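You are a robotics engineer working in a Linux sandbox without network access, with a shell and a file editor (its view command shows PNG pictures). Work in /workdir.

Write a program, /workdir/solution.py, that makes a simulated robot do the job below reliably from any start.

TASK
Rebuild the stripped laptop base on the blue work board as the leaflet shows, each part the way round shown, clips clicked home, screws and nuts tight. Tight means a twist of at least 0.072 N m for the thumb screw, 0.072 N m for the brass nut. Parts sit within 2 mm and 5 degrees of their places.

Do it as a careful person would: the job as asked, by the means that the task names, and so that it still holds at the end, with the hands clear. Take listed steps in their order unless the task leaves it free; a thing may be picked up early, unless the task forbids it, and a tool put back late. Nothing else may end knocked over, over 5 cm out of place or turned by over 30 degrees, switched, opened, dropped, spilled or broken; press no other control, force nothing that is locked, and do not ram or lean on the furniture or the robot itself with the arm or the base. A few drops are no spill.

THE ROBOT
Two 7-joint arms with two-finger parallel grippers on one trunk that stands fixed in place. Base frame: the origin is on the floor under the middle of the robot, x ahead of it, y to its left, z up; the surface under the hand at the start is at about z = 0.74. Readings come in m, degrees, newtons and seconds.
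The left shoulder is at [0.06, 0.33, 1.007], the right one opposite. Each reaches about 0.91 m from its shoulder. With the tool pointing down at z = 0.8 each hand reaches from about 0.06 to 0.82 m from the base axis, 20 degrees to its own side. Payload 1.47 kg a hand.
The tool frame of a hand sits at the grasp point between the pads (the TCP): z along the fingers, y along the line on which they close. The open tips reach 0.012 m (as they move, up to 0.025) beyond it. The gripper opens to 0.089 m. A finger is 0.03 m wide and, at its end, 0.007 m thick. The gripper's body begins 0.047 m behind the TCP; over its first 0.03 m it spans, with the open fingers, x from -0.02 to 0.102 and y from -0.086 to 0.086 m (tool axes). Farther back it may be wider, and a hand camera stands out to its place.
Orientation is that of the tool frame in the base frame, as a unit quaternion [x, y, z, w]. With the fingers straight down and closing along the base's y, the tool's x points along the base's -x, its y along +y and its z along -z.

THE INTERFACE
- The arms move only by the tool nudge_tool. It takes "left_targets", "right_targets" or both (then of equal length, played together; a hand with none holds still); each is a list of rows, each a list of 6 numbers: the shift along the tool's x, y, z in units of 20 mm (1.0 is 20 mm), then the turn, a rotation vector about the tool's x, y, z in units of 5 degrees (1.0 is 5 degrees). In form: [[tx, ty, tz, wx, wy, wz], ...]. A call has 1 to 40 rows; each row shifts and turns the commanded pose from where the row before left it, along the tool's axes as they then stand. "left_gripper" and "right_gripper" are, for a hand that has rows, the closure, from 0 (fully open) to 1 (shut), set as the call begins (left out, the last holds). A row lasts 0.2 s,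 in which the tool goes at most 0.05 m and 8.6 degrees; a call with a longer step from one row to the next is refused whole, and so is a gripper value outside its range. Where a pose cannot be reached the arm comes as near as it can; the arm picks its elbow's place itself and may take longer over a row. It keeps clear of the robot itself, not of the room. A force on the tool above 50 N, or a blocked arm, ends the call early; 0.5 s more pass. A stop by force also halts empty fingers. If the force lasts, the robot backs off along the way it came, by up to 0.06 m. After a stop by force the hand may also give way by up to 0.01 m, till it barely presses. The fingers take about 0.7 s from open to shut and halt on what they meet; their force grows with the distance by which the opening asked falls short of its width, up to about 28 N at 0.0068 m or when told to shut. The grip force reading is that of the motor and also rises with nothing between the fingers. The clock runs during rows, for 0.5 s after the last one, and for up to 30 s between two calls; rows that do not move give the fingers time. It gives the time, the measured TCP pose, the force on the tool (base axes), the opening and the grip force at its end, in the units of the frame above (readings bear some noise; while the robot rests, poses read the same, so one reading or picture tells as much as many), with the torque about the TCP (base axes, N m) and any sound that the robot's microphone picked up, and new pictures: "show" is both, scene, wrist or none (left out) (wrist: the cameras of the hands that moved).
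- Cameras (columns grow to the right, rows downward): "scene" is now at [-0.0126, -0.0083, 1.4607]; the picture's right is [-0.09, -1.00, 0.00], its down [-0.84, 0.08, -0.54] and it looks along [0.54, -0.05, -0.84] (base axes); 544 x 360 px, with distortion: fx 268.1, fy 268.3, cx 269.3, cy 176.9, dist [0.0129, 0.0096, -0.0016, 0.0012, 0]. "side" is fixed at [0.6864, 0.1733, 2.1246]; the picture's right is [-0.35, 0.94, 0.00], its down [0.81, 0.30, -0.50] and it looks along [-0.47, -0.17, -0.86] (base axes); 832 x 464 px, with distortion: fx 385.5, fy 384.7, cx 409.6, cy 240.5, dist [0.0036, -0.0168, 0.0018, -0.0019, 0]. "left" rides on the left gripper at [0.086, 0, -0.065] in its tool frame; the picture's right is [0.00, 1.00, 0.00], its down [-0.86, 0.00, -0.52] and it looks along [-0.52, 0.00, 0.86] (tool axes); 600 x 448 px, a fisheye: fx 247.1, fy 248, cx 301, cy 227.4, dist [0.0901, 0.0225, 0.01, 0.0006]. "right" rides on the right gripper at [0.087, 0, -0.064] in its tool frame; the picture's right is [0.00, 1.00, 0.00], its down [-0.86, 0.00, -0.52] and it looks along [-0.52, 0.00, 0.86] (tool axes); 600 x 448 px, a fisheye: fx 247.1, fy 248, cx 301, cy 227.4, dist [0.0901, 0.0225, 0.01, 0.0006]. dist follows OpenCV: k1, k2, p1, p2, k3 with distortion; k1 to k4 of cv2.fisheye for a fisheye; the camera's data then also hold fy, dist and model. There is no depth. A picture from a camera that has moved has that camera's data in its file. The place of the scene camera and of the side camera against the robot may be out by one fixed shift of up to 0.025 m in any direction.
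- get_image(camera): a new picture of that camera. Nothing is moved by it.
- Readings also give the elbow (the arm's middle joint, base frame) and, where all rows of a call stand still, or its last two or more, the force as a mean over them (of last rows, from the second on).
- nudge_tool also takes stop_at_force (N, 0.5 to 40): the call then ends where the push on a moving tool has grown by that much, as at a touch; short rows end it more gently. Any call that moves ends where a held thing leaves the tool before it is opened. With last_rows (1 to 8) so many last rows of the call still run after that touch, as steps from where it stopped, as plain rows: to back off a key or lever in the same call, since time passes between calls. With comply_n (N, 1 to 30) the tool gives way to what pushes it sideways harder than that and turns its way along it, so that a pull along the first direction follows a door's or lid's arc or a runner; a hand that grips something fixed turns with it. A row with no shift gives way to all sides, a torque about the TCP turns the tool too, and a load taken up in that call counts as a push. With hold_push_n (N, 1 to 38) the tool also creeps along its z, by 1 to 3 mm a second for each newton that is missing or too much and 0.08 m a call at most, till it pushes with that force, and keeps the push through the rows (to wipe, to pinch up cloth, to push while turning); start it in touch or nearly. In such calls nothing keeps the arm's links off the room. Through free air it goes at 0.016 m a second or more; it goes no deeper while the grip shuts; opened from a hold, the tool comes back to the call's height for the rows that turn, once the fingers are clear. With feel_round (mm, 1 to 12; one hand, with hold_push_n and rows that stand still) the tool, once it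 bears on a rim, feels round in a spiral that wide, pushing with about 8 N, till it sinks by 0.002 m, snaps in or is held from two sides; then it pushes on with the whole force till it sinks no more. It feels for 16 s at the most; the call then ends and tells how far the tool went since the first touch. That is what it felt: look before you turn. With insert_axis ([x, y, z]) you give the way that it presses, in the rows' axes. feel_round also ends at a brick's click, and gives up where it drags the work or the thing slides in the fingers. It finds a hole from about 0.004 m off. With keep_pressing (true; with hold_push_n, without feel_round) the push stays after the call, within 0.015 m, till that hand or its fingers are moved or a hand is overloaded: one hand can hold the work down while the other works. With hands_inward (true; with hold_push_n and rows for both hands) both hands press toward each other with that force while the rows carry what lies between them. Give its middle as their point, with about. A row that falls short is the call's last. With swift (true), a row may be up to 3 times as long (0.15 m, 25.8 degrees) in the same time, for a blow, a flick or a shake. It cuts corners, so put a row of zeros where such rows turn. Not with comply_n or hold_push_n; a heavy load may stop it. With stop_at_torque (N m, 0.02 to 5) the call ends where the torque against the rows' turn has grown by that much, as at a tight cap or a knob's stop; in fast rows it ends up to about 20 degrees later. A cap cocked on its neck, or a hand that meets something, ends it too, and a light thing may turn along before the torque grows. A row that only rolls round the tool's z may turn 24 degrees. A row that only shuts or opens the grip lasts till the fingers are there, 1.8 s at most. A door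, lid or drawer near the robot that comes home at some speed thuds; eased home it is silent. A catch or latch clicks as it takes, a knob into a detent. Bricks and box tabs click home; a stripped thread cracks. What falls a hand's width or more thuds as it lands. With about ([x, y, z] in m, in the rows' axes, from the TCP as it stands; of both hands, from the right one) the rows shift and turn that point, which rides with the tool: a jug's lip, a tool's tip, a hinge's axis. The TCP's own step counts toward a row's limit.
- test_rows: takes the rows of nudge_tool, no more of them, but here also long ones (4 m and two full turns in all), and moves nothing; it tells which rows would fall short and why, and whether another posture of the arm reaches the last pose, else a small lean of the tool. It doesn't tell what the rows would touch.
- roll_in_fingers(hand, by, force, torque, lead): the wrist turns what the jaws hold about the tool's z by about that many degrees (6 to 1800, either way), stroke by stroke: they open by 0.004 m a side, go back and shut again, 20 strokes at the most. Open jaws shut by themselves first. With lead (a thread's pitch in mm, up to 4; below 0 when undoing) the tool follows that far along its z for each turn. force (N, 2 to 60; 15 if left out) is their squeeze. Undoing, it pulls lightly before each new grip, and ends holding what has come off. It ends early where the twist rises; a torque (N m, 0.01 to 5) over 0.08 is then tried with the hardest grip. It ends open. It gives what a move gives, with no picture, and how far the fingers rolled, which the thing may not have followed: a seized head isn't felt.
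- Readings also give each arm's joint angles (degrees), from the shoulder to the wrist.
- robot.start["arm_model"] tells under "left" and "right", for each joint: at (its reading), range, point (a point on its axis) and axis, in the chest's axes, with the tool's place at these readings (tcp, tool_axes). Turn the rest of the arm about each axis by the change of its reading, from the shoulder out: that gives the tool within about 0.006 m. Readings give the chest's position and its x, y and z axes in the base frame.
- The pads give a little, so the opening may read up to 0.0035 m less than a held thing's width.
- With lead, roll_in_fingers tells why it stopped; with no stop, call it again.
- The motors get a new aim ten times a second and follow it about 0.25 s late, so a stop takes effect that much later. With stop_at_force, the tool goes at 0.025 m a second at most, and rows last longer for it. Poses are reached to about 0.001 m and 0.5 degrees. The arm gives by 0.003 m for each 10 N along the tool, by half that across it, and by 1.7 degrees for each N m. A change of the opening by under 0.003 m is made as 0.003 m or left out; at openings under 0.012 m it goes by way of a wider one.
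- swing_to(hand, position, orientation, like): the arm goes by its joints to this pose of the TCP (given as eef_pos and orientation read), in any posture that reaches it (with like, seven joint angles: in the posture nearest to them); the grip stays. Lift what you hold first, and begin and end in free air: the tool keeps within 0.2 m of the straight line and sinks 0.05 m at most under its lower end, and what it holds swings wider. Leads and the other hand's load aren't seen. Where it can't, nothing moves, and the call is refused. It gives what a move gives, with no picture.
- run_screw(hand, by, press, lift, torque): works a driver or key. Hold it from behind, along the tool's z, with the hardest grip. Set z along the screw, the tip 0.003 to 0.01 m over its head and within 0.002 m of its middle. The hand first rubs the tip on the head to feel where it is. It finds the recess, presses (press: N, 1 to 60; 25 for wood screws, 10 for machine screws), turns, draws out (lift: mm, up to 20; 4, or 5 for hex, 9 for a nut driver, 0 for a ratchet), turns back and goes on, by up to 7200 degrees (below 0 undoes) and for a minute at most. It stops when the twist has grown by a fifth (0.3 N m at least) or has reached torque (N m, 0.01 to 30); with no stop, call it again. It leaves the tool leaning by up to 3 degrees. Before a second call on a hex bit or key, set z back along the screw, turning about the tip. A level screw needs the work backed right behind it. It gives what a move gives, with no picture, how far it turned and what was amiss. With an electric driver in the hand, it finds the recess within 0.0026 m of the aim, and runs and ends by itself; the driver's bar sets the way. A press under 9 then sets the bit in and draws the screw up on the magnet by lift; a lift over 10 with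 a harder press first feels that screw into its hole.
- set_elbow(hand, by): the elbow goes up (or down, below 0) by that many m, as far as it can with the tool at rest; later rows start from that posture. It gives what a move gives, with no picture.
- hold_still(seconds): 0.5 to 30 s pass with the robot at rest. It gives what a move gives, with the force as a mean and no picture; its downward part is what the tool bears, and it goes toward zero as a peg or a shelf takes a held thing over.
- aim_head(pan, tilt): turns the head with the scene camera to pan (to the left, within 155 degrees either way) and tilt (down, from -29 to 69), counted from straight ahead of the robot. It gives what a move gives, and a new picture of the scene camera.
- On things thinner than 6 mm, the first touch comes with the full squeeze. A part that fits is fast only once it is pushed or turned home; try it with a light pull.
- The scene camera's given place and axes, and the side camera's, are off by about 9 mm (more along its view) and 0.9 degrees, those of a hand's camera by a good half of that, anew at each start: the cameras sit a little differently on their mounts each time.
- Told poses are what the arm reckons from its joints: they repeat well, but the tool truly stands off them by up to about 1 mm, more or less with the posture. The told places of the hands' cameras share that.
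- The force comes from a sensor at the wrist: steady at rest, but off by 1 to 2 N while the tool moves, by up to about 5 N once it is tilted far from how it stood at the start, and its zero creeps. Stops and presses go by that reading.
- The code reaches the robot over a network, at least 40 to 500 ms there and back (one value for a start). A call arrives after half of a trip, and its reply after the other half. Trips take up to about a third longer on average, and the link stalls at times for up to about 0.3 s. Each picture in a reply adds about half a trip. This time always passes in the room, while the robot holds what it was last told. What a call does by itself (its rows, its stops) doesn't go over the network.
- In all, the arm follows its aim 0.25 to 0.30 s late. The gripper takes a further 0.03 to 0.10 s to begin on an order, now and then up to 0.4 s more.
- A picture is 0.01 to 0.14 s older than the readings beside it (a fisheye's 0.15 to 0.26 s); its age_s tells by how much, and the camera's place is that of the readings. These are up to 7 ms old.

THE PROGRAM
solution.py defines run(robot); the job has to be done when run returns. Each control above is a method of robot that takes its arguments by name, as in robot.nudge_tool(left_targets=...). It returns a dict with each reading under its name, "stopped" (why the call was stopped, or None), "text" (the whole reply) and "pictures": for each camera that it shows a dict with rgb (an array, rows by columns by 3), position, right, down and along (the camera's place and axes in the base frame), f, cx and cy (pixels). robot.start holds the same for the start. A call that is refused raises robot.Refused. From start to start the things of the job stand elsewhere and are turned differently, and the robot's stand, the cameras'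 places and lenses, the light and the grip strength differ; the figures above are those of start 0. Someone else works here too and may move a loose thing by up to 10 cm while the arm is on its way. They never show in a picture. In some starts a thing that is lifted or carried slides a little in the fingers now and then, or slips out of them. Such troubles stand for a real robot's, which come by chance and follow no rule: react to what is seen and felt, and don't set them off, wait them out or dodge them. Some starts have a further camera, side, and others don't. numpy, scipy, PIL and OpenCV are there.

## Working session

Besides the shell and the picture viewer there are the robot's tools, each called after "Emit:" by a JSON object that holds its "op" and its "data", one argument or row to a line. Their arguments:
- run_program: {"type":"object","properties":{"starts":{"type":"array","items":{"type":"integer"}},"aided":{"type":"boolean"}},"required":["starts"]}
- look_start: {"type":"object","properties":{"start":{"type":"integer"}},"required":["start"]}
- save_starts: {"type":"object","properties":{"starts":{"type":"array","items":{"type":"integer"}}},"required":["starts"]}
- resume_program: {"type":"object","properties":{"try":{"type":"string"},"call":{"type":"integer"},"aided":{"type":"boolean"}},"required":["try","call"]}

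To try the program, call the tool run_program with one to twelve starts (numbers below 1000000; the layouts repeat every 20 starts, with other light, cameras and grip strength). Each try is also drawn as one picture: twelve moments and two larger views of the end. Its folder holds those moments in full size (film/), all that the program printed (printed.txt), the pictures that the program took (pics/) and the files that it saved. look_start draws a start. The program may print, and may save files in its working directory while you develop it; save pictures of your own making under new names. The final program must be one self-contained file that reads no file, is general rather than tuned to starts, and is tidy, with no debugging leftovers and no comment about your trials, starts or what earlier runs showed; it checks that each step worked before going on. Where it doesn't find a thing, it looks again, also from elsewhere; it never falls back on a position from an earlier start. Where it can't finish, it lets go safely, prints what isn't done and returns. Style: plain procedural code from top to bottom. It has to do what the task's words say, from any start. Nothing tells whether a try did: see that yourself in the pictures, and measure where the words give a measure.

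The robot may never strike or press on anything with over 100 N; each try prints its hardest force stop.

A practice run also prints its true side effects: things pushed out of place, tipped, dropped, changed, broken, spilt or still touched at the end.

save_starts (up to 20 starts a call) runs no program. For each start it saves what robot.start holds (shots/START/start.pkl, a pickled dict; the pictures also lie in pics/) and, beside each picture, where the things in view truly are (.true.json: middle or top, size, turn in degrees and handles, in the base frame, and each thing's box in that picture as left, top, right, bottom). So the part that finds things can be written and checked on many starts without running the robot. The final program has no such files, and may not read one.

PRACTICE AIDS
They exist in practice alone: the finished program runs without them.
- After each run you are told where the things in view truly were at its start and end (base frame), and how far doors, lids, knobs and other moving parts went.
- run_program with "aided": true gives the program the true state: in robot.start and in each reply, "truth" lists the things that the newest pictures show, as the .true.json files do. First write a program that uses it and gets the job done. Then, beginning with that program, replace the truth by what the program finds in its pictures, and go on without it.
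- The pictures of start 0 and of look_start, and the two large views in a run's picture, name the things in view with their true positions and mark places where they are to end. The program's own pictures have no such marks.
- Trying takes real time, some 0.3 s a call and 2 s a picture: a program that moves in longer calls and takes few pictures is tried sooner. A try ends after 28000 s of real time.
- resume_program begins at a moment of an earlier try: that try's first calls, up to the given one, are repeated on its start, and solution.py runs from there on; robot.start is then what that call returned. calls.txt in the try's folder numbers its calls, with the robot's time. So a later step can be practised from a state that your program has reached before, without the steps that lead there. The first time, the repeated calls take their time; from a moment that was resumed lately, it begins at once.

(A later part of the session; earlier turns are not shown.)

```bash
cd /workdir/dev; cat p1_geom.py p2_models.py p4_robot.py
```

```text
"""Rebuilds the stripped laptop base, part by part, in the order of the leaflet."""
import itertools
import math
import re

import cv2
import numpy as np
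from scipy.optimize import least_squares
from scipy.spatial.transform import Rotation

# Lengths are in mm and angles in degrees; metres appear only in the talk with the robot.
# A pose is a 4 x 4 matrix. A part's own frame has its origin under the part's middle and
# the axes that the laptop base has when the part is fitted: x to the back, y to the left.


# ---------------------------------------------------------------- poses and cameras

def shift(x=0.0, y=0.0, z=0.0):
    pose = np.eye(4)
    pose[:3, 3] = x, y, z
    return pose


def spin(vector):
    pose = np.eye(4)
    pose[:3, :3] = Rotation.from_rotvec(vector, degrees=True).as_matrix()
    return pose


def turn(axis, angle):
    return spin(np.eye(3)["xyz".index(axis)] * angle)


def inverse(pose):
    return np.linalg.inv(pose)


def carry(pose, points):
    return np.asarray(points, float) @ pose[:3, :3].T + pose[:3, 3]


def unit(vectors):
    return vectors / (np.linalg.norm(vectors, axis=-1, keepdims=True) + 1e-12)


def rotation_of(pose):
    return Rotation.from_matrix(pose[:3, :3]).as_rotvec(degrees=True)


def yaw_of(pose):
    return math.degrees(math.atan2(pose[1, 0] - pose[0, 1], pose[0, 0] + pose[1, 1]))


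def tilt_of(pose):
    return math.degrees(math.acos(np.clip(pose[2, 2], -1, 1)))


def close(first, second, distance, angle):
    off = inverse(first) @ second
    return np.linalg.norm(off[:3, 3]) <= distance and np.linalg.norm(rotation_of(off)) <= angle


def frame(origin, z, x):
    """A pose with its z along a direction and its x as near as can be to another."""
    pose = shift(*origin)
    y = unit(np.cross(z, x))
    pose[:3, :3] = np.array([np.cross(y, unit(z)), y, unit(z)]).T
    return pose


def wrap(angle, period=360.0):
    return (angle + period / 2) % period - period / 2


def project(view, points):
    """Pixels at which a view shows points that are given in the robot's frame."""
    q = (np.asarray(points, float) - view["pose"][:3, 3]) @ view["pose"][:3, :3]
    k = view["dist"]
    if view["model"] == "fisheye":
        radius = np.hypot(q[..., 0], q[..., 1]) + 1e-9
        angle = np.arctan2(radius, q[..., 2])
        a2 = angle * angle
        scale = angle * (1 + a2 * (k[0] + a2 * (k[1] + a2 * (k[2] + a2 * k[3])))) / radius
    else:
        depth = np.maximum(q[..., 2], 1e-3)
        r2 = np.minimum((q[..., 0] ** 2 + q[..., 1] ** 2) / depth ** 2, 4.0)
        scale = (1 + r2 * (k[0] + r2 * k[1])) / depth
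    return np.stack([q[..., 0] * scale * view["f"] + view["cx"], q[..., 1] * scale * view["fy"] + view["cy"]], -1)


def sample(image, pixels):
    pixels = pixels.astype(np.float32)
    return cv2.remap(image, pixels[..., 0], pixels[..., 1], cv2.INTER_LINEAR, borderMode=cv2.BORDER_REPLICATE)


# ---------------------------------------------------------------- shapes of the things

def prism(ring, z0, z1, top, side=None, place=np.eye(4)):
    """A convex solid: an anticlockwise outline raised from z0 to z1. With z0 == z1 it is a print."""
    ring = np.array(ring, float)
    count = len(ring)
    along = unit(np.roll(ring, -1, 0) - ring)
    normals = np.r_[np.c_[along[:, 1], -along[:, 0], np.zeros(count)], [[0, 0, 1], [0, 0, -1]]]
    printed = z0 == z1
    upper = carry(place, np.c_[ring, np.full(count, z1 + 0.02 * printed)])
    lower = carry(place, np.c_[ring, np.full(count, z0)])
    normals = normals @ place[:3, :3].T
    edges = []
    for i in range(count):
        j = (i + 1) % count
        edges.append((upper[i], upper[j], normals[-2], normals[-2] if printed else normals[i], True))
        if not printed:
            edges.append((lower[i], lower[j], normals[-1], normals[i], True))
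            edges.append((lower[j], upper[j], normals[i], normals[j], normals[i] @ normals[j] < 0.6))
    corners = np.r_[upper, lower]
    middle = (corners.min(0) + corners.max(0)) / 2
    return {"normals": normals, "limits": np.sum(normals * np.r_[upper, upper[:1], lower[:1]], 1),
            "colours": [side or top] * count + [top, side or top], "edges": edges, "corners": corners,
            "middle": middle, "radius": np.linalg.norm(corners - middle, axis=1).max(), "printed": printed}


def arc(x, y, radius, first, last, count):
    angles = np.radians(np.linspace(first, last, count))
    return list(zip(x + radius * np.cos(angles), y + radius * np.sin(angles)))


def box(x0, x1, y0, y1, z0, z1, top, side=None, corner=0.0):
    ring = [(x1, y1), (x0, y1), (x0, y0), (x1, y0)]
    if corner:
        inset = [(x1 - corner, y1 - corner), (x0 + corner, y1 - corner), (x0 + corner, y0 + corner), (x1 - corner, y0 + corner)]
        ring = [p for i, (x, y) in enumerate(inset) for p in arc(x, y, corner, 90 * i, 90 * i + 90, 4)]
    return prism(ring, z0, z1, top, side)


def disc(x, y, radius, z0, z1, top, side=None, place=np.eye(4)):
    count = 24 if radius > 3 else 12
    return prism(arc(x, y, radius * (1 + 3.3 / count ** 2), 0, 360 - 360 / count, count), z0, z1, top, side, place)


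def oval(half_length, radius, z, colour):
    return prism(arc(0, half_length - radius, radius, 0, 180, 9) + arc(0, radius - half_length, radius, 180, 360, 9), z, z, colour)


def pipe(points, z, radius, colour):
    solids = []
    for (x0, y0), (x1, y1) in zip(points, points[1:]):
        place = shift(x0, y0, z) @ turn("z", math.degrees(math.atan2(y1 - y0, x1 - x0))) @ turn("y", 90)
        solids.append(disc(0, 0, radius, -0.4, math.hypot(x1 - x0, y1 - y0) + 0.4, colour, place=place))
    return solids


def guides(x0, x1, y0, y1, z0, z1, leg, colour):
    """Four angles round the corners of a rectangle."""
    solids = []
    for x, inward_x in ((x0, 1), (x1, -1)):
        for y, inward_y in ((y0, 1), (y1, -1)):
            for length_x, length_y in ((leg, 0), (0, leg)):
                solids.append(box(*sorted([x - 2 * inward_x, x + length_x * inward_x]),
                                  *sorted([y - 2 * inward_y, y + length_y * inward_y]), z0, z1, colour))
    return solids


SHAPES = {
    "base": [
        box(-105, 105, -150, 150, -3, 0, "shell"),
        box(55, 97, -62, 130, 0, 0, "panel"), box(42, 94, -130, -78, 0, 0, "panel"),
        box(-76, 38, -145, 34.5, 0, 0, "panel"), box(-68, 22, 47, 113.5, 0, 0, "panel"),
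        box(-57, 13, 98, 104, 0, 1.6, "black"), box(-57, 13, 56, 62, 0, 1.6, "black"),
        box(17.5, 20.5, 65, 95, 0, 5.5, "any"), box(28, 42, 80, 90, 0, 4.4, "plastic"),
        box(-55, 5, 141, 145.5, 0, 4.4, "plastic"), box(27, 45.7, 128.2, 149, 0, 4.3, "any"),
        *[disc(x, y, 4, 0, 4.4, "plastic") for x, y in ((35, 98), (35, 72), (1, 128), (-51, 128))],
        *[disc(x, y, 3.4, 0, 7, "plastic") for x, y in ((28, -138), (6, -20), (-46, -20), (-54, -100), (-8, -92))],
        *[disc(x, y, 4.9, 0, 7, "plastic") for x, y in ((28, 22), (-64, -138))],
        *[disc(x, y, 2, 0, 13, "any") for x, y in ((28, 22), (-64, -138))],
        *[disc(-90, y, 2.2, 0, 9, "any") for y in (130, 70, -70, -130)],
        *[box(x - 4.4, x + 4.4, y - 4.4, y + 4.4, 0, 7, "brass", "plastic", 1.5) for x, y in ((28, -66), (-64, 22))],
        *guides(52, 100, -66.5, 134.5, 0, 6.8, 16, "plastic"), *guides(39.7, 96.3, -132.3, -75.7, 0, 5.2, 10, "plastic"),
        *guides(-61.4, 17.4, 52.6, 107.4, 0, 5.5, 10, "plastic"),
        *[box(x0, x1, 147.3, 150, 0, top, "shell") for x0, x1, top in ((-105, -64, 11.4), (-64, 27, 4), (48.5, 105, 11.4))],
        *[box(x0, x1, -150, -147.3, 0, top, "shell") for x0, x1, top in ((-105, -47, 11.4), (-47, 0, 7), (0, 105, 11.4))],
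        box(-105, -102.3, -147.3, 147.3, 0, 4, "shell"),
        box(102.3, 105, -150, -67, 0, 11.4, "shell"), box(95, 105, 140, 150, 0, 14.3, "shell"), box(95, 105, -150, -145, 0, 14.3, "shell"),
        *[box(*sorted([x * x0, x * 113.5]), *sorted([y * y0, y * 158.5]), -3, 3.5, "shell")
          for x in (1, -1) for y in (1, -1) for x0, y0 in ((106, 120.5), (75, 151))]],
    "fan": [
        prism(arc(10, 10, 18, 0, 90, 8) + [(-28, 28), (-28, -28), (28, -28)], 0, 10, "casing", "black"),
        disc(-1, 1, 16.7, 10, 10, "black"),
        box(-39, -28, -8, 8, 0, 3, "cream")],
    "speaker": [
        box(-8, 8, -24, 24, 0, 13, "charcoal", "black", corner=2),
        box(-6, 6, 24, 35, 0, 4.5, "blue"), box(-6, 6, -35, -24, 0, 4.5, "blue"),
        disc(0, 29.7, 2.3, 4.5, 4.5, "hole"), disc(0, -29.7, 2.3, 4.5, 4.5, "hole"),
        oval(15.4, 5.6, 13.2, "trim"), oval(12.9, 3.9, 13.21, "charcoal")],
    "drive": [
        box(-39, 39, -27, 27, 0, 8, "white", "black", corner=2),
        box(23, 33, -22, 22, 8, 8, "blue"),
        box(35, 39, -13, 13, 8, 8, "gold")],
    "switch card": [
        box(-8, 8, -18, 18, 0, 2, "orange", corner=2),
        box(-7, 7, -7, 7, 2, 9, "steel"),
        disc(0, 0, 4, 9, 9, "black"),
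        disc(0, 13, 1.75, 2, 2, "hole"), disc(0, -13, 1.75, 2, 2, "hole")],
    "port card": [
        box(-32, 32, -11, 11, 0, 1.6, "red", corner=2),
        box(3, 17, -3, 11, 1.6, 8.6, "steel"), box(-17, -3, -3, 11, 1.6, 8.6, "steel"),
        disc(26, -6, 1.8, 1.6, 1.6, "hole"), disc(-26, -6, 1.8, 1.6, 1.6, "hole")],
    "jack": [
        box(-7, 7, -8, 8, 0, 13, "black"),
        box(-7, 7, 2.2, 8, 13, 13, "orange"),
        box(-5, -1, -7.8, -4.4, 13, 13, "red"),
        disc(0, 6.5, 4.6, 8, 8, "orange", place=turn("z", 180) @ turn("x", 90)),
        disc(0, 6.5, 2.6, 8.01, 8.01, "hole", place=turn("z", 180) @ turn("x", 90))],
    "mainboard": [
        box(-54, 54, -88, 88, 0, 1.6, "green", corner=3),
        *[disc(x, y, 5.2, 1.6, 1.6, "ring") for x, y in ((46, 80), (-46, 80), (46, -8), (-46, -80))],
        box(13, 35, 8, 68, 1.6, 4.6, "bed"), box(-39, -17, 8, 68, 1.6, 4.6, "bed"),
        box(39.8, 43.6, 11, 65, 1.6, 5.1, "cream"), box(-12.4, -8.6, 11, 65, 1.6, 5.1, "cream"),
        box(-10, 30, -54, -14, 1.6, 4.8, "cream"),
        box(-44.5, -23.5, -38, -14, 1.6, 4.6, "bed"),
        disc(-32, -59, 10, 1.6, 3.6, "bed"), box(-38, -26, -61, -57, 3.6, 3.6, "gold"),
        box(35.4, 44, -48.6, -19.6, 1.6, 8.6, "plastic"),
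        box(7, 15, -88, -74, 1.6, 7.6, "steel"), box(-10, 5, -88, -74, 1.6, 8.6, "steel"), box(-28, -13, -88, -74, 1.6, 13.6, "steel"),
        *[disc(10, y, 3, 1.6, 8, "brass") for y in (-6, -62)], *[disc(10, y, 1.4, 8, 13, "steel") for y in (-6, -62)],
        *guides(8.7, 39.3, 3.7, 72.3, 1.6, 6.6, 7, "steel"), *guides(-43.3, -12.7, 3.7, 72.3, 1.6, 6.6, 7, "steel"),
        *guides(-47.8, -20.2, -41.3, -10.7, 1.6, 6.5, 6, "steel")],
    "screw": [
        disc(0, 0, 6.15, -9.6, -1.8, "any", "knurl", turn("x", 180)), disc(0, 0, 3.5, 0, 1.8, "knurl"), disc(0, 0, 1.45, -5.2, 0, "thread")],
    "processor": [
        prism([(17.5, 17.5), (-11.5, 17.5), (-17.5, 11.5), (-17.5, -17.5), (17.5, -17.5)], 0, 1.5, "green"),
        prism([(-6.5, 17.5), (-11.5, 17.5), (-17.5, 11.5), (-17.5, 6.5)], 1.5, 1.5, "gold"),
        box(-11, 12.6, -12.6, 11, 1.5, 2.7, "white", corner=1.5)],
    "heat sink": [
        box(-16.7, 16.7, -19.7, 19.7, 0, 2, "copper", corner=1),
        box(-6, 6, 19.7, 34, 0, 1.6, "steel"), box(-6, 6, -34, -19.7, 0, 1.6, "steel"),
        disc(0, 28, 1.9, 1.6, 1.6, "hole"), disc(0, -28, 1.9, 1.6, 1.6, "hole"),
        box(51, 100, -52.3, -42, -17, 1.5, "fins"),
        *pipe([(-13, 0), (16, 0), (28, -2.5), (35, -9), (38, -19), (39, -33), (43, -43), (54, -47), (100, -47)], 4.8, 2.9, "copper")],
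    "nut": [
        disc(0, 0, 6.25, 1.2, 10, "brass", "dull brass"), disc(0, 0, 6.3, -1.5, -1.15, "brass", "dull brass", turn("x", 180)),
        disc(0, 0, 4.4, -1.2, 0, "brass", "dull brass", turn("x", 180)),
        disc(0, 0, 1.6, 10, 10, "hole"), disc(0, 0, 1.6, 0, 0, "hole", place=turn("x", 180))],
    "memory": [
        box(-15, 15, -34, 34, 0, 3, "green"),
        box(11, 15, -31.5, 9, 3, 3, "gold"), box(11, 15, 13, 32, 3, 3, "gold"),
        *[box(-12.4, 6.5, y - 6.5, y + 6.5, 3, 4.2, "black") for y in (-24, -8, 8, 24)]],
    "cell": [disc(0, 0, 10, 0, 3.2, "white", "steel")],
    "radio card": [
        box(-13.5, 13.5, -15, 15, 0, 1.4, "blue"),
        box(9.5, 13.5, -13.5, 13.5, 1.4, 1.4, "any"),
        box(-10, 7, -12, 12, 1.4, 2.9, "white")],
    "battery": [
        box(-24, 24, -100, 100, 0, 18, "black", corner=1),
        box(-18.1, 18.1, -22, 78.3, 18, 18, "white"), box(-18.1, 18.1, 78.3, 92.2, 18, 18, "red"),
        box(-24, -17, -76, -54, 18, 18, "gold")],
    "board": [box(-200, 140, -440, 440, -11, -3, "board", "hole")],
    "pad": [box(-11, 11, -13, 13, 0, 17, "pink")],
    "sticker": [box(-6.5, 6.5, -45, 45, 0, 0.1, "cream")],
    "foam": [
        box(-11, 11, -45, 45, 0, 9, "pink"),
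        disc(0, 25, 1.7, 9, 9, "hole"), disc(0, -25, 1.7, 9, 9, "hole")],
}


# The ways in which a thing can lie, if there are more than one.
LIES = {
    "speaker": [np.eye(4), turn("y", 25), turn("y", 90)],
    "jack": [np.eye(4), turn("y", 90), turn("y", -90), turn("x", 90), turn("x", -90), turn("y", 180)],
    "nut": [np.eye(4), turn("y", 90)],
    "screw": [turn("y", 90), turn("x", 180)],
    "heat sink": [np.eye(4), spin([-4, -9, 0]), spin([-7, -16, 0])],
}

ROUND = ("screw", "nut", "cell")
SMALL = ("screw", "nut", "jack", "speaker")

# The turn about its own upright axis after which a thing looks the same again, if less than a full turn.
PERIODS = {"switch card": 180, "foam": 180, "sticker": 180}

# Turns after which a thing looks much the same, so that they have to be tried out.
QUARTERS = [turn("z", angle) for angle in (90, 180, 270)]
LOOKALIKES = {
    "fan": QUARTERS, "processor": QUARTERS, "radio card": QUARTERS, "switch card": [], "cell": [],
    "heat sink": [spin([8, 0, 0]), spin([-8, 0, 0]), spin([0, 8, 0]), spin([0, -8, 0])],
    "speaker": [turn("y", angle) for angle in (25, -25, 90, -90, 180)],
    "jack": [spin(vector) for vector in Rotation.create_group("O").as_rotvec(degrees=True)],
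    "screw": [turn("z", angle) @ turn("y", 90) for angle in range(0, 360, 30)] + [turn("x", 180)],
    "nut": [turn("z", angle) @ turn("y", 90) for angle in range(0, 360, 30)] + [np.eye(4)],
}

# What turns a nut upside down in its place.
UPENDED = shift(0, 0, 10) @ turn("x", 180)


def corners_of(solids, pose=np.eye(4)):
    return carry(pose, np.concatenate([solid["corners"] for solid in solids]))


def middle_of(name, pose):
    return carry(pose, SHAPES[name][0]["middle"])


def solids_of(thing):
    return thing.get("solids") or SHAPES[thing["name"]]


# ---------------------------------------------------------------- moving the hands

HANDS = ("left", "right")
DOWN = np.diag([-1.0, 1.0, -1.0, 1.0])
FULL_GAP = 88.8
REACH = 712.0

world = {}


def ask(control, **arguments):
    """Makes a call and keeps its readings. A call that is refused counts as stopped."""
    try:
        reply = getattr(world["robot"], control)(**arguments)
    except world["robot"].Refused as refusal:
        reply = {**world["robot"].hold_still(seconds=0.5), "stopped": "refused", "text": f"stopped: {refusal}"}
    world["readings"].update(reply)
    world["snapped"] |= bool(re.search("heard:.*(snap|click)", reply["text"]))
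    world["aims"].pop(arguments.get("hand"), None)
    return reply


def side_of(hand):
    return 1 if hand == "left" else -1


def other_hand(hand):
    return HANDS[1 - HANDS.index(hand)]


def reading(hand, name):
    return np.array(world["readings"][f"{hand}_{name}"], float)


def tool_pose(hand):
    pose = shift(*1000 * reading(hand, "eef_pos"))
    pose[:3, :3] = Rotation.from_quat(reading(hand, "orientation")).as_matrix()
    return pose


def gap_of(hand):
    return 1000 * float(reading(hand, "finger_gap"))


def tip_length(gap):
    """How far the fingertips reach beyond the tool's point; they swing on an arc as they close."""
    return math.sqrt(54.5 ** 2 - (gap / 2 - 8.5) ** 2) - 29


def fingers(gap, margin=0.0):
    """The two fingers as solids in the tool's frame: pad, backing and link."""
    solids = []
    for half_width, inner, outer, behind, length in ((15, 0, 7, 0, 40), (11, 7, 14, 17, 43), (20, 3, 48, 45, 50)):
        end = tip_length(gap) - behind + margin
        for side in (1, -1):
            y0, y1 = sorted([side * (gap / 2 + inner - margin), side * (gap / 2 + outer + margin)])
            solids.append(box(-half_width - margin, half_width + margin, y0, y1, end - length, end, "black"))
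    return solids


def from_shoulder(hand, point):
    """Distance and bearing of a point from a hand's shoulder, seen from above."""
    x, y = np.array(point[:2]) - 1000 * np.array(world["readings"]["arm_model"][hand]["point"][0][:2])
    return math.hypot(x, y), math.degrees(math.atan2(y, x))


def wrist_angle(hand, pose):
    """The turn of the wrist that a pose needs, from 0 to 360; the wrist cannot pass from one end to the other."""
    return (yaw_of(pose @ DOWN) - from_shoulder(hand, pose[:3, 3])[1]) % 360


def present_wrist_angle(hand):
    joint = reading(hand, "joint angles")[6]
    by_joint = 180 + side_of(hand) * joint
    return by_joint + wrap(wrist_angle(hand, tool_pose(hand)) - by_joint)


def upright(hand, point, wrist):
    """The tool pointing down at a point, with the wrist at the given angle."""
    return shift(*point) @ turn("z", wrist + from_shoulder(hand, point)[1]) @ DOWN


def aim_of(hand):
    """The pose that the motors aim at. Rows count from it, and the tool stands within a millimetre of it."""
    return world["aims"].get(hand, tool_pose(hand))


def aim_after(hand, poses, text):
    """Where the motors aim after a call that was to go through these poses."""
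    tool, aim = tool_pose(hand), poses[-1]
    if "row's line" in text:
        row = min(int(re.search(r"stopped in row (\d+)", text)[1]), len(poses) - 1)
        way = unit((poses[row] - poses[row - 1])[:3, 3])
        aim = shift(*way * (way @ (tool - poses[row])[:3, 3])) @ poses[row]
        return aim if close(aim, tool, 2, 2) else tool
    if "stopped" in text or "out of reach" in text:
        return tool
    if np.linalg.norm(reading(hand, "force")) > 3 or not close(poses[-3:][0], aim, 10, 4):
        return aim if close(aim, tool, 6, 4) else tool
    off = inverse(aim) @ tool
    return aim @ shift(*0.25 * off[:3, 3]) @ spin(0.25 * rotation_of(off)) if close(aim, tool, 1.4, 1.5) else tool


def play(poses, **options):
    """One call: each hand goes from its aim, the first of its poses, through the others, one row for each."""
    for hand, mine in poses.items():
        steps = [inverse(before) @ after for before, after in zip(mine, mine[1:])]
        options[f"{hand}_targets"] = [np.round(np.r_[step[:3, 3] / 20, rotation_of(step) / 5], 6).tolist() for step in steps]
    reply = ask("nudge_tool", **options)
    for hand, mine in poses.items():
        world["aims"][hand] = tool_pose(hand) if "hold_push_n" in options else aim_after(hand, mine, reply["text"])
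    return reply


def poses_through(hand, stops, stride):
    """Poses a row apart that lead from a hand's aim through the given stops, turning the way that its wrist allows."""
    poses, wrist = [aim_of(hand)], present_wrist_angle(hand)
    for stop in stops:
        start = poses[-1]
        yaws = [yaw_of(pose @ DOWN) for pose in (start, stop)]
        leans = [rotation_of(turn("z", -yaw) @ pose @ DOWN) for yaw, pose in zip(yaws, (start, stop))]
        sweep = from_shoulder(hand, stop[:3, 3])[1] - from_shoulder(hand, start[:3, 3])[1]
        twist = wrap(yaws[1] - yaws[0])
        if abs(wrist + twist - sweep - 180) > max(192, abs(wrist - 180) + 8):
            twist -= math.copysign(360, wrist + twist - sweep - 180)
        wrist += twist - sweep
        way = stop[:3, 3] - start[:3, 3]
        count = math.ceil(max(np.linalg.norm(way) / stride, math.hypot(twist, np.linalg.norm(leans[1] - leans[0])) / 8.2, 1))
        for share in np.arange(1, count + 1) / count:
            poses.append(shift(*start[:3, 3] + share * way) @ turn("z", yaws[0] + share * twist)
                         @ spin(leans[0] + share * (leans[1] - leans[0])) @ DOWN)
    return poses


def closure(gap):
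    return float(np.clip(1 - gap / FULL_GAP, 0, 1))


def move(paths, gaps=None, stride=45.0, rest=0, **options):
    """Takes each hand through its list of stops, then rests for some rows. Returns the last reply."""
    poses = {hand: poses_through(hand, stops, stride) for hand, stops in paths.items()}
    count = max(len(mine) for mine in poses.values()) + rest
    poses = {hand: mine + mine[-1:] * (count - len(mine)) for hand, mine in poses.items()}
    options.update({f"{hand}_gripper": closure(gap) for hand, gap in (gaps or {}).items()})
    for first in range(0, count - 1, 40):
        reply = play({hand: mine[first:first + 41] for hand, mine in poses.items()}, **options)
        if reply["stopped"] or "out of reach" in reply["text"]:
            break
    return reply


def stay(hand, rows, **options):
    return play({hand: [aim_of(hand)] * (rows + 1)}, **options)


def set_gap(hand, gap):
    return stay(hand, 1, **{f"{hand}_gripper": closure(gap)})


def advance(hand, pose, force, stride=2.0):
    """Goes toward a pose till it meets a force. Returns how far short of the pose it ended."""
    move({hand: [pose]}, stride=stride, stop_at_force=force)
    return float((pose[:3, 3] - tool_pose(hand)[:3, 3]) @ pose[:3, 2])


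def withdraw(hand, distance, rest=0):
    move({hand: [aim_of(hand) @ shift(0, 0, -distance)]}, stride=8, rest=rest)


def pushed(hand, pose, depth):
    """The aim that presses straight down from a pose; under load the arm also gives outward, away from its shoulder."""
    outward = turn("z", from_shoulder(hand, pose[:3, 3])[1])[:3, 0]
    return shift(*-depth * (0.5 * outward + [0, 0, 1])) @ pose


def roll(hand, point, wrist, gap, **options):
    """Sets the fingers, then turns the upright tool at a point till the wrist stands at an angle."""
    first = present_wrist_angle(hand)
    poses = [upright(hand, point, angle) for angle in np.linspace(first, wrist, 2 + int(abs(wrist - first) / 23))]
    return play({hand: [aim_of(hand)] * 2 + poses}, **{f"{hand}_gripper": closure(gap)}, **options)


def flipped(hand):
    """Whether the tool points down with the wrist turned over, which leaves it little room to turn."""
    return tilt_of(tool_pose(hand) @ DOWN) < 10 and abs(reading(hand, "joint angles")[4]) > 75


def wound_up(hand):
    """Whether an empty hand points down with the shoulder's joints turned far against each other, near their ends."""
    joints = reading(hand, "joint angles")
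    return tilt_of(tool_pose(hand) @ DOWN) < 10 and reading(hand, "grasp_force") < 5 and max(abs(joints[0] - 10), abs(joints[2])) > 100


def swing(hand, pose):
    """Goes by the joints to a pose in free air, with the elbow above the line from shoulder to hand."""
    side = side_of(hand)
    like = [-side * from_shoulder(hand, pose[:3, 3])[1], 5, 0, 110, 0, 65, side * (wrist_angle(hand, pose) - 180)]
    orientation = Rotation.from_matrix(pose[:3, :3]).as_quat().tolist()
    if ask("swing_to", hand=hand, position=(pose[:3, 3] / 1000).tolist(), orientation=orientation, like=like)["stopped"] == "refused":
        move({hand: [pose]})
```

```bash
cd /workdir/dev; cat p7_plan.py p8_about.py
```

```text
# ---------------------------------------------------------------- what goes where, and how it is held

# The leaflet's steps: each part, what it is fitted to, and its place there.
STEPS = [
    ("fan", "base", (68, -104, 1.5)),
    ("speaker", "base", (-90, 100, 0)),
    ("speaker", "base", (-90, -100, 0)),
    ("drive", "base", (-22, 80, 0.8)),
    ("switch card", "base", (35, 85, 4.7)),
    ("port card", "base", (-25, 134, 4.7)),
    ("jack", "base", (36.3, 138.5, 0)),
    ("mainboard", "base", (-18, -58, 7)),
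    ("screw", "mainboard", (-46, 80, 1.6)),
    ("screw", "mainboard", (46, -8, 1.6)),
    ("processor", "mainboard", (10, -34, 4.6)),
    ("heat sink", "mainboard", (10, -34, 9)),
    ("nut", "mainboard", (10, -6, 10.6)),
    ("nut", "mainboard", (10, -62, 10.6)),
    ("memory", "mainboard", (24, 38, 4.6)),
    ("memory", "mainboard", (-28, 38, 4.6)),
    ("cell", "mainboard", (-32, -59, 3.6)),
    ("radio card", "mainboard", (-34, -26, 4.6)),
    ("battery", "base", (76, 34, 0)),
]

# How a part is lowered: the height of its guides or pegs over the seat, the force that ends the way down,
# and the greatest height over the seat at which it is let go.
ENTRIES = {
    "fan": (10, 9, 1.5), "speaker": (9, 7, 1.5), "drive": (5, 9, 2.6), "switch card": (6, 7, 1.5), "port card": (6, 7, 1.5),
    "jack": (4.5, 9, 3), "mainboard": (8, 7, 1.8), "screw": (6, 4, 3.2), "processor": (6, 4, 7), "heat sink": (14, 5, 2.6),
    "nut": (7.5, 4, 4.2), "memory": (3, 6, 1.8), "cell": (4.5, 4, 5), "radio card": (3.5, 4, 3.5), "battery": (7, 9, 2.6),
}

# Grips in the part's frame, the best first: x, y and height of the fingertips, bearing of the closing line, width.
GRIPS = {
    "fan": [(0, 0, 6, 90, 56)],
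    "speaker": [(0, y, z, 0, 16) for z in (5.5, 8.5) for y in (0, 7, -7)] + [(0, 0, 9.7, 90, 48)],
    "drive": [(0, 0, 2.5, 90, 54), (0, 0, 4.5, 90, 54)],
    "switch card": [(0, 0, 3.2, 0, 14)],
    "port card": [(0, 4, 2.8, 90, 14)],
    "jack": [(-6, 0, 6, 90, 16), (0, -9, 7.8, 0, 14), (-10, 0, 6, 90, 16)],
    "mainboard": [(10, -34, 9.2, 90, 59)],
    "screw": [(0, 0, 6, 0, 12.3)],
    "processor": [(0, 0, -1, 0, 35)],
    "heat sink": [(1.5, 0, 2, 90, 5.8)],
    "nut": [(0, 0, 4, 0, 12.4)],
    "memory": [(0, y, 0.3, 0, 30) for y in (0, 8, -8)],
    "cell": [(0, 3, -0.3, 0, 20)],
    "radio card": [(0, 0, -0.3, 90, 30)],
    "battery": [(0, y, 9, 0, 48) for y in (0, 15, -15)],
}

# The turns about its upright axis with which a part fits equally well, with room for the fingers.
TURNS = {"speaker": (0, 180), "switch card": (0, 180), "screw": range(0, 360, 30), "nut": range(0, 360, 30)}

# Where the fingertips press a part home: bearing of the closing line, gap, and height of the part's top.
# The drive is pressed at its edges only.
PRESSES = {
    "fan": (90, 38, 10), "drive": (90, 46, 8), "jack": (0, 0, 13), "processor": (0, 0, 2.7), "memory": (90, 20, 4.2),
    "cell": (90, 0, 3.2), "radio card": (0, 0, 2.9), "battery": (90, 60, 18), "speaker": (90, 30, 13),
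}

CLIPPED = ("fan", "drive", "jack", "memory", "cell", "radio card", "battery")

THREADED = ("screw", "nut")

# Parts that are held too lightly to be rubbed about on their seats.
LIGHTLY_HELD = ("processor", "cell", "radio card")

# The parts that lie on pads at first, and how far above the board that keeps them.
RESTS = {"mainboard": 14, "heat sink": 0, "memory": 8, "port card": 8, "switch card": 8, "processor": 8, "radio card": 8, "cell": 8}

# In a hand-over, how far a thing's top stands out of the one hand, and how much of that the other takes.
OFFERED, TAKEN = 5.0, 3.8


def on_board(x, y, z):
    return carry(world["board"]["pose"], [x, y, z])


def host_of(step):
    return next(thing for thing in built() if thing["name"] == step[1])


def seat_of(step):
    return host_of(step)["pose"] @ shift(*step[2])


def all_but(thing):
    return [other for other in world["things"] if other is not thing]


def finger_points(width, gap, margin):
    """Points on the space that the fingertips sweep as they close from a gap to a width, and on the gripper's body."""
    xs = np.linspace(-15 - margin, 15 + margin, 13)
    ys = np.linspace(width / 2 + 1, gap / 2 + 7 + margin, 6)
    tip = tip_length(width)
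    points = [(x, y, tip) for x in xs for y in ys] + [(x, y, tip - back) for x in xs[[0, -1]] for y in ys for back in (5, 10, 20, 30)]
    return np.array([(x, side * y, z) for x, y, z in points + [(102, 30, -45), (0, 86, -45)] for side in (1, -1)])


def crowding(tool, width, gap, obstacles):
    """A cost for fingers that would come down on or close to something."""
    cost = 0.0
    for margin, weight in ((0.5, 30), (2.5, 2)):
        points = carry(tool, finger_points(width, gap, margin))
        depths = heights_under(points, obstacles) + 0.2 - points[:, 2]
        cost += weight * (np.clip(depths.max(), 0, 1) + np.mean(np.clip(depths, 0, 4)))
    return cost


def strain(hand, tool):
    """A cost for a pose at or beyond the limits of an arm, near the other arm's shoulder, or with the camera near the leaflet."""
    distance, across = (from_shoulder(whose, tool[:3, 3] - 150 * tool[:3, 2] * [1, 1, 0])[0] for whose in (hand, other_hand(hand)))
    beyond = carry(inverse(world["board"]["pose"]) @ tool, [110, 0, -65])[0] - 200
    twist = abs(wrist_angle(hand, tool) - 180)
    return (2 * max(distance - REACH, 0) + 0.02 * max(distance - 600, 0) + 0.04 * max(230 - distance, 0) + 0.15 * max(220 - across, 0)
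            + 5 * max(twist - 168, 0) + 0.06 * max(twist - 140, 0) + max(beyond, 0))


def effort(hand, tool):
    return strain(hand, tool) + abs(wrist_angle(hand, tool) - present_wrist_angle(hand)) / 90


def setbacks(tool, gap):
    """A cost for a grip that is like those that have failed."""
    cost = 0
    for failed, failed_gap in world["failed"]:
        distance = math.dist(tool[:3, 3], failed[:3, 3])
        if distance < 13 and abs(tool[:3, 1] @ failed[:3, 1]) > 0.93:
            cost += 10 if distance < 2.5 and gap > failed_gap - 0.5 else 7
    return cost


def grip_pose(grip, flip):
    """The tool's pose in the frame of the part that it holds."""
    x, y, tip, bearing, width = grip
    return shift(x, y, tip + tip_length(width - 1)) @ turn("z", bearing + 90 + flip) @ DOWN


def best_turn(name, hand, seat, held, wrist):
    """The cost and the turn of the best way for a hand to bring a part on to its seat."""
    ends = {angle: seat @ turn("z", angle) @ held for angle in TURNS.get(name, (0,))}
    return min((strain(hand, end) + abs(wrist_angle(hand, end) - wrist) / 90, angle) for angle, end in ends.items())


def upright_plans(thing, seat, hand):
    """Ways to take a thing from above: to put it on its seat, or else to move it to where it is better had."""
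    name = thing["name"]
    spins = range(0, 360, 30) if name in ROUND else [0]
    for angle, (rank, grip), flip in itertools.product(spins, enumerate(GRIPS[name]), (0, 180)):
        pose, held = thing["pose"] @ turn("z", angle), grip_pose(grip, flip)
        cost = best_turn(name, hand, seat, held, wrist_angle(hand, pose @ held))[0]
        yield {"pose": pose, "held": held, "width": grip[4], "purpose": "put" if cost < 25 else "move", "cost": min(cost, 25) + 0.6 * rank}


def sidelong_plans(thing):
    """Ways to take a thing by two opposite sides as it lies: just to move it or, if fallen, with its top free for the other hand."""
    name, pose = thing["name"], thing["pose"]
    down = -laid_flat(name, pose)[2, :3]
    on_end = abs(down[2]) > 0.5
    for angle in range(0, 360, 30 if on_end and name in ROUND else 90):
        axes = frame([0, 0, 0], down, [1, 0, 0] if on_end else [0, 0, -1]) @ turn("z", angle)
        corners = corners_of(SHAPES[name], inverse(axes))
        bottom, height = corners[:, 2].max(), np.ptp(corners[:, 2])
        for rise in (-1, 0.3, 2.2, OFFERED - 0.8, 8.5):
            held_corners, met_corners = (corners[corners[:, 2] < bottom - rise - over] for over in (1.1, -0.3))
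            if rise > height * (0.45 if name in ROUND else 0.65) or np.ptp(met_corners[:, 1]) > np.ptp(held_corners[:, 1]) + 0.8:
                continue
            low, high = held_corners[:, 1].min(), held_corners[:, 1].max()
            face = held_corners[np.abs(held_corners[:, 1] - (low + high) / 2) > (high - low) / 2 - 0.5, 0]
            places = [((face.min() + face.max()) / 2 + along, "move", 27 + 0.15 * abs(along))
                      for along in (0, 6, -6, 10, -10, 12, -12, 15, -15) if abs(along) < 11.5 + np.ptp(face) / 2]
            if down[2] > 0.5 and rise == OFFERED - 0.8:
                places.append((places[0][0], "hand over", 0))
            elif not on_end and angle == 0:
                places.append((corners[:, 0].min() + OFFERED + 15, "hand over", 0))
            for x, purpose, cost in places if high - low < FULL_GAP - 4 else ():
                held = axes @ shift(x, (low + high) / 2, bottom - rise - tip_length(high - low - 1))
                yield {"pose": pose, "held": held, "width": high - low, "purpose": purpose, "cost": cost + abs(rise - min(2.2, height - 4)) / 3}


def plan_grasp(thing, seat, hands):
    """The best way to take a thing, with room for the fingers, or None."""
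    name, plans, best = thing["name"], [], None
    sidelong = [] if name in ("heat sink", "mainboard") else list(sidelong_plans(thing))
    ground = heights_under(middle_of(name, thing["pose"])[None], [])[0]
    for hand in hands:
        onward = min(strain(other_hand(hand), upright(other_hand(hand), seat[:3, 3], 180)), 40) * (name in THREADED)
        for plan in sidelong + (list(upright_plans(thing, seat, hand)) if tilt_of(thing["pose"]) < 45 else []):
            tool = plan["pose"] @ plan["held"]
            sunk = np.clip(ground - carry(tool, [0, 0, tip_length(plan["width"])])[2], 0, 2)
            tool = shift(0, 0, max(sunk - 0.3, 0)) @ tool
            plans.append({**plan, "hand": hand, "tool": tool, "held": inverse(plan["pose"]) @ tool, "grounded": sunk > 0,
                          "cost": plan["cost"] + effort(hand, tool) + onward * (plan["purpose"] == "hand over")})
    obstacles = [other for other in all_but(thing) if math.dist(other["pose"][:2, 3], thing["pose"][:2, 3]) < 300]
    for plan in sorted(plans, key=lambda plan: plan["cost"])[:400]:
        for play_room, extra in ((9, 0), (6, 0.7), (3.5, 2.5)):
            gap = min(plan["width"] + play_room, FULL_GAP)
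            cost = plan["cost"] + extra + setbacks(plan["tool"], gap)
            if best is None or cost < best["cost"]:
                cost += crowding(shift(0, 0, 0.8 * plan["grounded"]) @ plan["tool"], plan["width"], gap, obstacles)
                if best is None or cost < best["cost"]:
                    best = {**plan, "cost": cost, "gap": gap}
    return best


def free_place(thing, hand, seat):
    """A point on the board with room round it for a thing and the fingers, within reach of both hands and near a seat."""
    hulls = [cv2.convexHull(corners_of(solids_of(other), other["pose"])[:, :2].astype(np.float32)) for other in all_but(thing)]
    needed = 35 + max(solid["radius"] + np.linalg.norm(solid["middle"][:2]) for solid in SHAPES[thing["name"]])

    def cost(point):
        room = min(-cv2.pointPolygonTest(hull, tuple(point[:2]), True) for hull in hulls)
        strains = [strain(h, upright(h, point, 180)) for h in HANDS]
        return max(needed - room, 0) + strains[HANDS.index(hand)] + min(sum(strains), 15) + 0.03 * math.dist(point, seat[:3, 3])

    return min((on_board(x, y, -3) for x in range(-165, 91, 15) for y in range(-390, 400, 15)), key=cost)


# ---------------------------------------------------------------- getting about

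def within_reach(hand, pose, nearest=230):
    """The pose, moved to where the arm reaches with ease and keeps off the leaflet and the other arm's shoulder."""
    pose = pose.copy()
    pose[0, 3] = min(pose[0, 3], on_board(110, 0, 0)[0])
    for whose, least, most in ((other_hand(hand), 200, np.inf), (hand, nearest, 690)):
        distance, bearing = from_shoulder(whose, pose[:3, 3])
        pose[:2, 3] += (np.clip(distance, least, most) - distance) * turn("z", bearing)[:2, 0]
    return pose


def overlooking(hand, point, height, wrist=None):
    """A pose from which the hand's camera sees the surroundings of a point."""
    wrist = 180 - 140 * side_of(hand) if wrist is None else wrist
    return within_reach(hand, upright(hand, [*point[:2], level_of_board() + height], wrist) @ shift(-40, 0, 0), 290)


def raised(pose, height):
    return shift(0, 0, max(level_of_board() + height - pose[2, 3], 0)) @ pose


def clear_of_things(pose, gap, room):
    """The pose, raised till the fingertips have some room under them."""
    points = carry(pose, finger_points(0, gap, 5))
    return shift(0, 0, max((heights_under(points, world["things"]) + room - points[:, 2]).max(), 0)) @ pose


def easy_wrist(hand):
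    return float(np.clip(present_wrist_angle(hand), 60, 300))


def unwind(hand):
    """Goes up, and brings the arm into an easy posture."""
    move({hand: [raised(tool_pose(hand), 160)]})
    swing(hand, within_reach(hand, upright(hand, tool_pose(hand)[:3, 3], easy_wrist(hand)), 350))


def travel(hand, pose, gap=None, rest=2, height=85, stride=45):
    """Goes up, across and down to a pose; if the arm's posture is in the way, it takes a better one and tries again."""
    for attempt in range(2):
        if attempt or wound_up(hand) or flipped(hand):
            note("UNWIND", attempt, inverse(pose) @ tool_pose(hand), reading(hand, "joint angles"))
            unwind(hand)
        now = aim_of(hand)
        stops = [] if close(shift(0, 0, pose[2, 3] - now[2, 3]) @ now, pose, 15, 15) else [raised(now, height), raised(pose, height)]
        stops = [stop for stop, end in zip(stops, (now, pose)) if stop[2, 3] > end[2, 3] + 1]
        reply = move({hand: stops + [pose]}, None if gap is None else {hand: gap}, stride, rest)
        if close(tool_pose(hand), pose, 5, 3) and not flipped(hand) or "left the tool" in reply["text"]:
            break


def parking_pose(hand, wrist, height=150):
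    return upright(hand, [400, 520 * side_of(hand), level_of_board() + height], wrist)


def park(hand):
    pose = parking_pose(hand, easy_wrist(hand))
    if math.dist(tool_pose(hand)[:3, 3], pose[:3, 3]) > 60:
        travel(hand, pose, rest=0)


# ---------------------------------------------------------------- learning where everything is

def find_base(views):
    sightings = [s for view in views for s in find("base", [view], (500, 0), (250, 400), 745, 3)]
    return max((s for s in sightings if s["rating"] > 1.5), key=rating_of, default=None)


def locate_base():
    """Finds the base in the first pictures, or else from higher up and farther back. Tells whether it did."""
    pictures = world["robot"].start["pictures"]
    base = find_base([make_view(hand, pictures[hand]) for hand in HANDS])
    for x, y in ((400, 150), (330, 200), (470, 130)):
        if base is None:
            move({hand: [shift(x, y * side_of(hand), 1040) @ DOWN] for hand in HANDS}, rest=2)
            base = find_base([look(hand) for hand in HANDS])
    if base is not None:
        note("base", base["pose"], base["rating"])
        base.update(pose=laid_flat("base", base["pose"]), fitted=True)
        world.update(base=base, things=[base], board={"name": "board", "pose": base["pose"]})
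    return base is not None


def survey_middle(hand):
    views = []
    for x, y in ((-150, 70 * side_of(hand)), (-20, 0)):
        travel(hand, overlooking(hand, on_board(x, y, 0), 145), FULL_GAP)
        views.append(look(hand))
    return views


def survey_ends():
    """Pictures of both ends of the board, taken with both hands at once."""
    views = []
    for x, y in ((-160, 400), (-160, 240), (-50, 240), (50, 240), (50, 400), (-50, 400)):
        move({hand: [overlooking(hand, on_board(x, y * side_of(hand), 0), 145)] for hand in HANDS}, dict.fromkeys(HANDS, FULL_GAP), rest=1)
        views += [look(hand) for hand in HANDS]
    return views


def calibrate(hand):
    """Looks at the bare base from many sides and touches its floor, to learn how the hand's camera sits.

    Returns two wide views of the base's surroundings, or None if the pictures don't agree."""
    views = survey_middle(hand)
    sightings = find("base", views[-1:], on_board(0, 0, 0)[:2], (30, 30), level_of_board(), 1) or [world["base"]]
    base = fit(SHAPES["base"], laid_flat("base", sightings[0]["pose"]), views, [9, 9, 9, 0.1, 0.1, 2], (12, 6, 3, 2))[0]
    for wrist in (140, 55, -30):
        move({hand: [upright(hand, carry(base, [-20, -55, 60]), 180 - side_of(hand) * wrist)]}, {hand: 0}, rest=2)
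        views.append(look(hand))
    mount, base, agreement = solve_mount(views, base)
    note("mount", hand, mount[:3, 3], base, agreement)
    if agreement < 0.3:
        return None
    pose = tool_pose(hand)
    pose[:2, 3] = carry(base, [-20, -55, 0])[:2]
    advance(hand, pose @ shift(0, 0, 60), 4)
    rise = tool_pose(hand)[2, 3] - tip_length(0) + 0.3 - carry(base, [-20, -55, 0])[2]
    world["mounts"][hand] = shift(0, 0, -rise) @ mount
    world["base"]["pose"] = world["board"]["pose"] = shift(0, 0, rise) @ base
    note("calibrated", hand, rise, world["base"]["pose"])
    travel(hand, parking_pose(hand, 180 - 140 * side_of(hand)), rest=0)
    return [remounted(view, world["mounts"][hand]) for view in views[:2]]


def doubt(name, pose):
    """How much speaks against a sighting: it is off the table or of a known thing, or a small thing would lie in another."""
    middle = middle_of(name, pose)
    x, y, _ = carry(inverse(world["board"]["pose"]), middle)
    if not (-238 < x < 170 and abs(y) < 550):
        return 10
    if any(thing["name"] == name and math.dist(middle_of(name, thing["pose"]), middle) < 10 for thing in world["things"]):
        return 10
    points = middle + [(3, 0, 0), (-3, 0, 0), (0, 3, 0), (0, -3, 0)]
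    loose = [thing for thing in world["things"] if thing["name"] not in (name, "support") and not thing.get("fitted")]
    return 1.5 * (name in SMALL and np.any(heights_under(points, loose) > max(middle[2], level_of_board() + 1)))


def search(name, views, count, centre, extent, heights):
    """The likeliest things of a kind within an extent of a centre, at about one of these heights over the board."""
    sightings = [s for height in heights for s in find(name, views, centre[:2], extent, level_of_board() + height, 2 + 3 * count)]
    for sighting in sightings:
        sighting.update(rating=sighting["rating"] - doubt(name, sighting["pose"]), misses=0)
    found = []
    for _ in range(count):
        best = max(sightings, key=rating_of, default=None)
        if best and best["rating"] > (0.5 if name in GRIPS else 1.5):
            found.append(best)
            note("found", name, best["pose"], best["rating"])
            for view in views:
                explain([best], view, 300)
            sightings = [s for s in sightings if s is not best and (
                math.dist(middle_of(name, s["pose"]), middle_of(name, best["pose"])) > 3 * SHAPES[name][0]["radius"]
                or suitability(name, s["pose"], best_views(name, s["pose"], views, 3)) > 0.3)]
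    return found


def pad_under(thing):
    """The pad that a part lies on at first, and that stays behind as an obstacle."""
    corners = 0.7 * SHAPES[thing["name"]][0]["corners"]
    low, high = corners.min(0), corners.max(0)
    return {"name": "support", "pose": thing["pose"].copy(), "solids": [box(low[0], high[0], low[1], high[1], -20, -0.5, "pink")]}


def take_stock():
    """Finds the base, calibrates both hand cameras on it, and finds the parts. Tells whether it could."""
    if not locate_base():
        return False
    for hand in HANDS:
        swing(hand, parking_pose(hand, 180 - 140 * side_of(hand), 200))
    views = []
    for hand in HANDS:
        wide = calibrate(hand) or calibrate(hand)
        if wide is None:
            return False
        views += wide
    views += survey_ends()
    for view in views:
        view.pop("usual", None)
    world["board"]["pose"] = fit(SHAPES["board"], world["board"]["pose"], views, [2, 2, 0.01, 0.01, 0.01, 0.5], (5, 3, 2, 1.5))[0]
    for view in views:
        explain([world["base"]], view, 3000)
    for name in ("mainboard", "battery", "drive", "fan", "heat sink", "foam", "memory", "port card", "switch card",
                 "processor", "radio card", "cell", "speaker", "nut", "jack", "sticker", "screw", "pad"):
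        count = max(1, sum(step[0] == name for step in STEPS))
        found = search(name, views, count, on_board(-45, 0, 0), (190, 510), [RESTS.get(name, 0)])
        world["things"] += found + [pad_under(thing) for thing in found if name in RESTS]
    return True


def account_for(views, sought=None):
    """Marks the known things in the views: all of them, or those near a thing that is sought."""
    known = [other for other in all_but(sought) if other["name"] in SHAPES and (
        sought is None or math.dist(other["pose"][:2, 3], sought["pose"][:2, 3]) < 60 + SHAPES[other["name"]][0]["radius"])]
    for view in views:
        explain(known, view, 15)
    return views


def survey_round(point):
    """Pictures of the surroundings of a point, taken with the nearer hand."""
    hand, views = min(HANDS, key=lambda hand: from_shoulder(hand, point)[0]), []
    park(other_hand(hand))
    for offset in ((-50, -60, 0), (-50, 60, 0), (50, 60, 0), (50, -60, 0)):
        travel(hand, overlooking(hand, point + offset, 125, easy_wrist(hand)), FULL_GAP)
        views.append(look(hand))
    return account_for(views)


def look_for(name, point):
    """Yields sightings of a missing part: from round a point, then from ever farther off. The weak ones come last."""
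    centres, weak = [on_board(x, y, 0) for x in (-125, 35) for y in (-375, -125, 125, 375)], []
    for centre in [point] + sorted(centres, key=lambda centre: math.dist(centre, point)):
        found = search(name, survey_round(centre), 2, centre, (125, 140), (0, 10))
        weak += [sighting for sighting in found if sighting["rating"] <= 2]
        yield from (sighting for sighting in found if sighting["rating"] > 2)
    yield from sorted(weak, key=rating_of, reverse=True)[:3]
```

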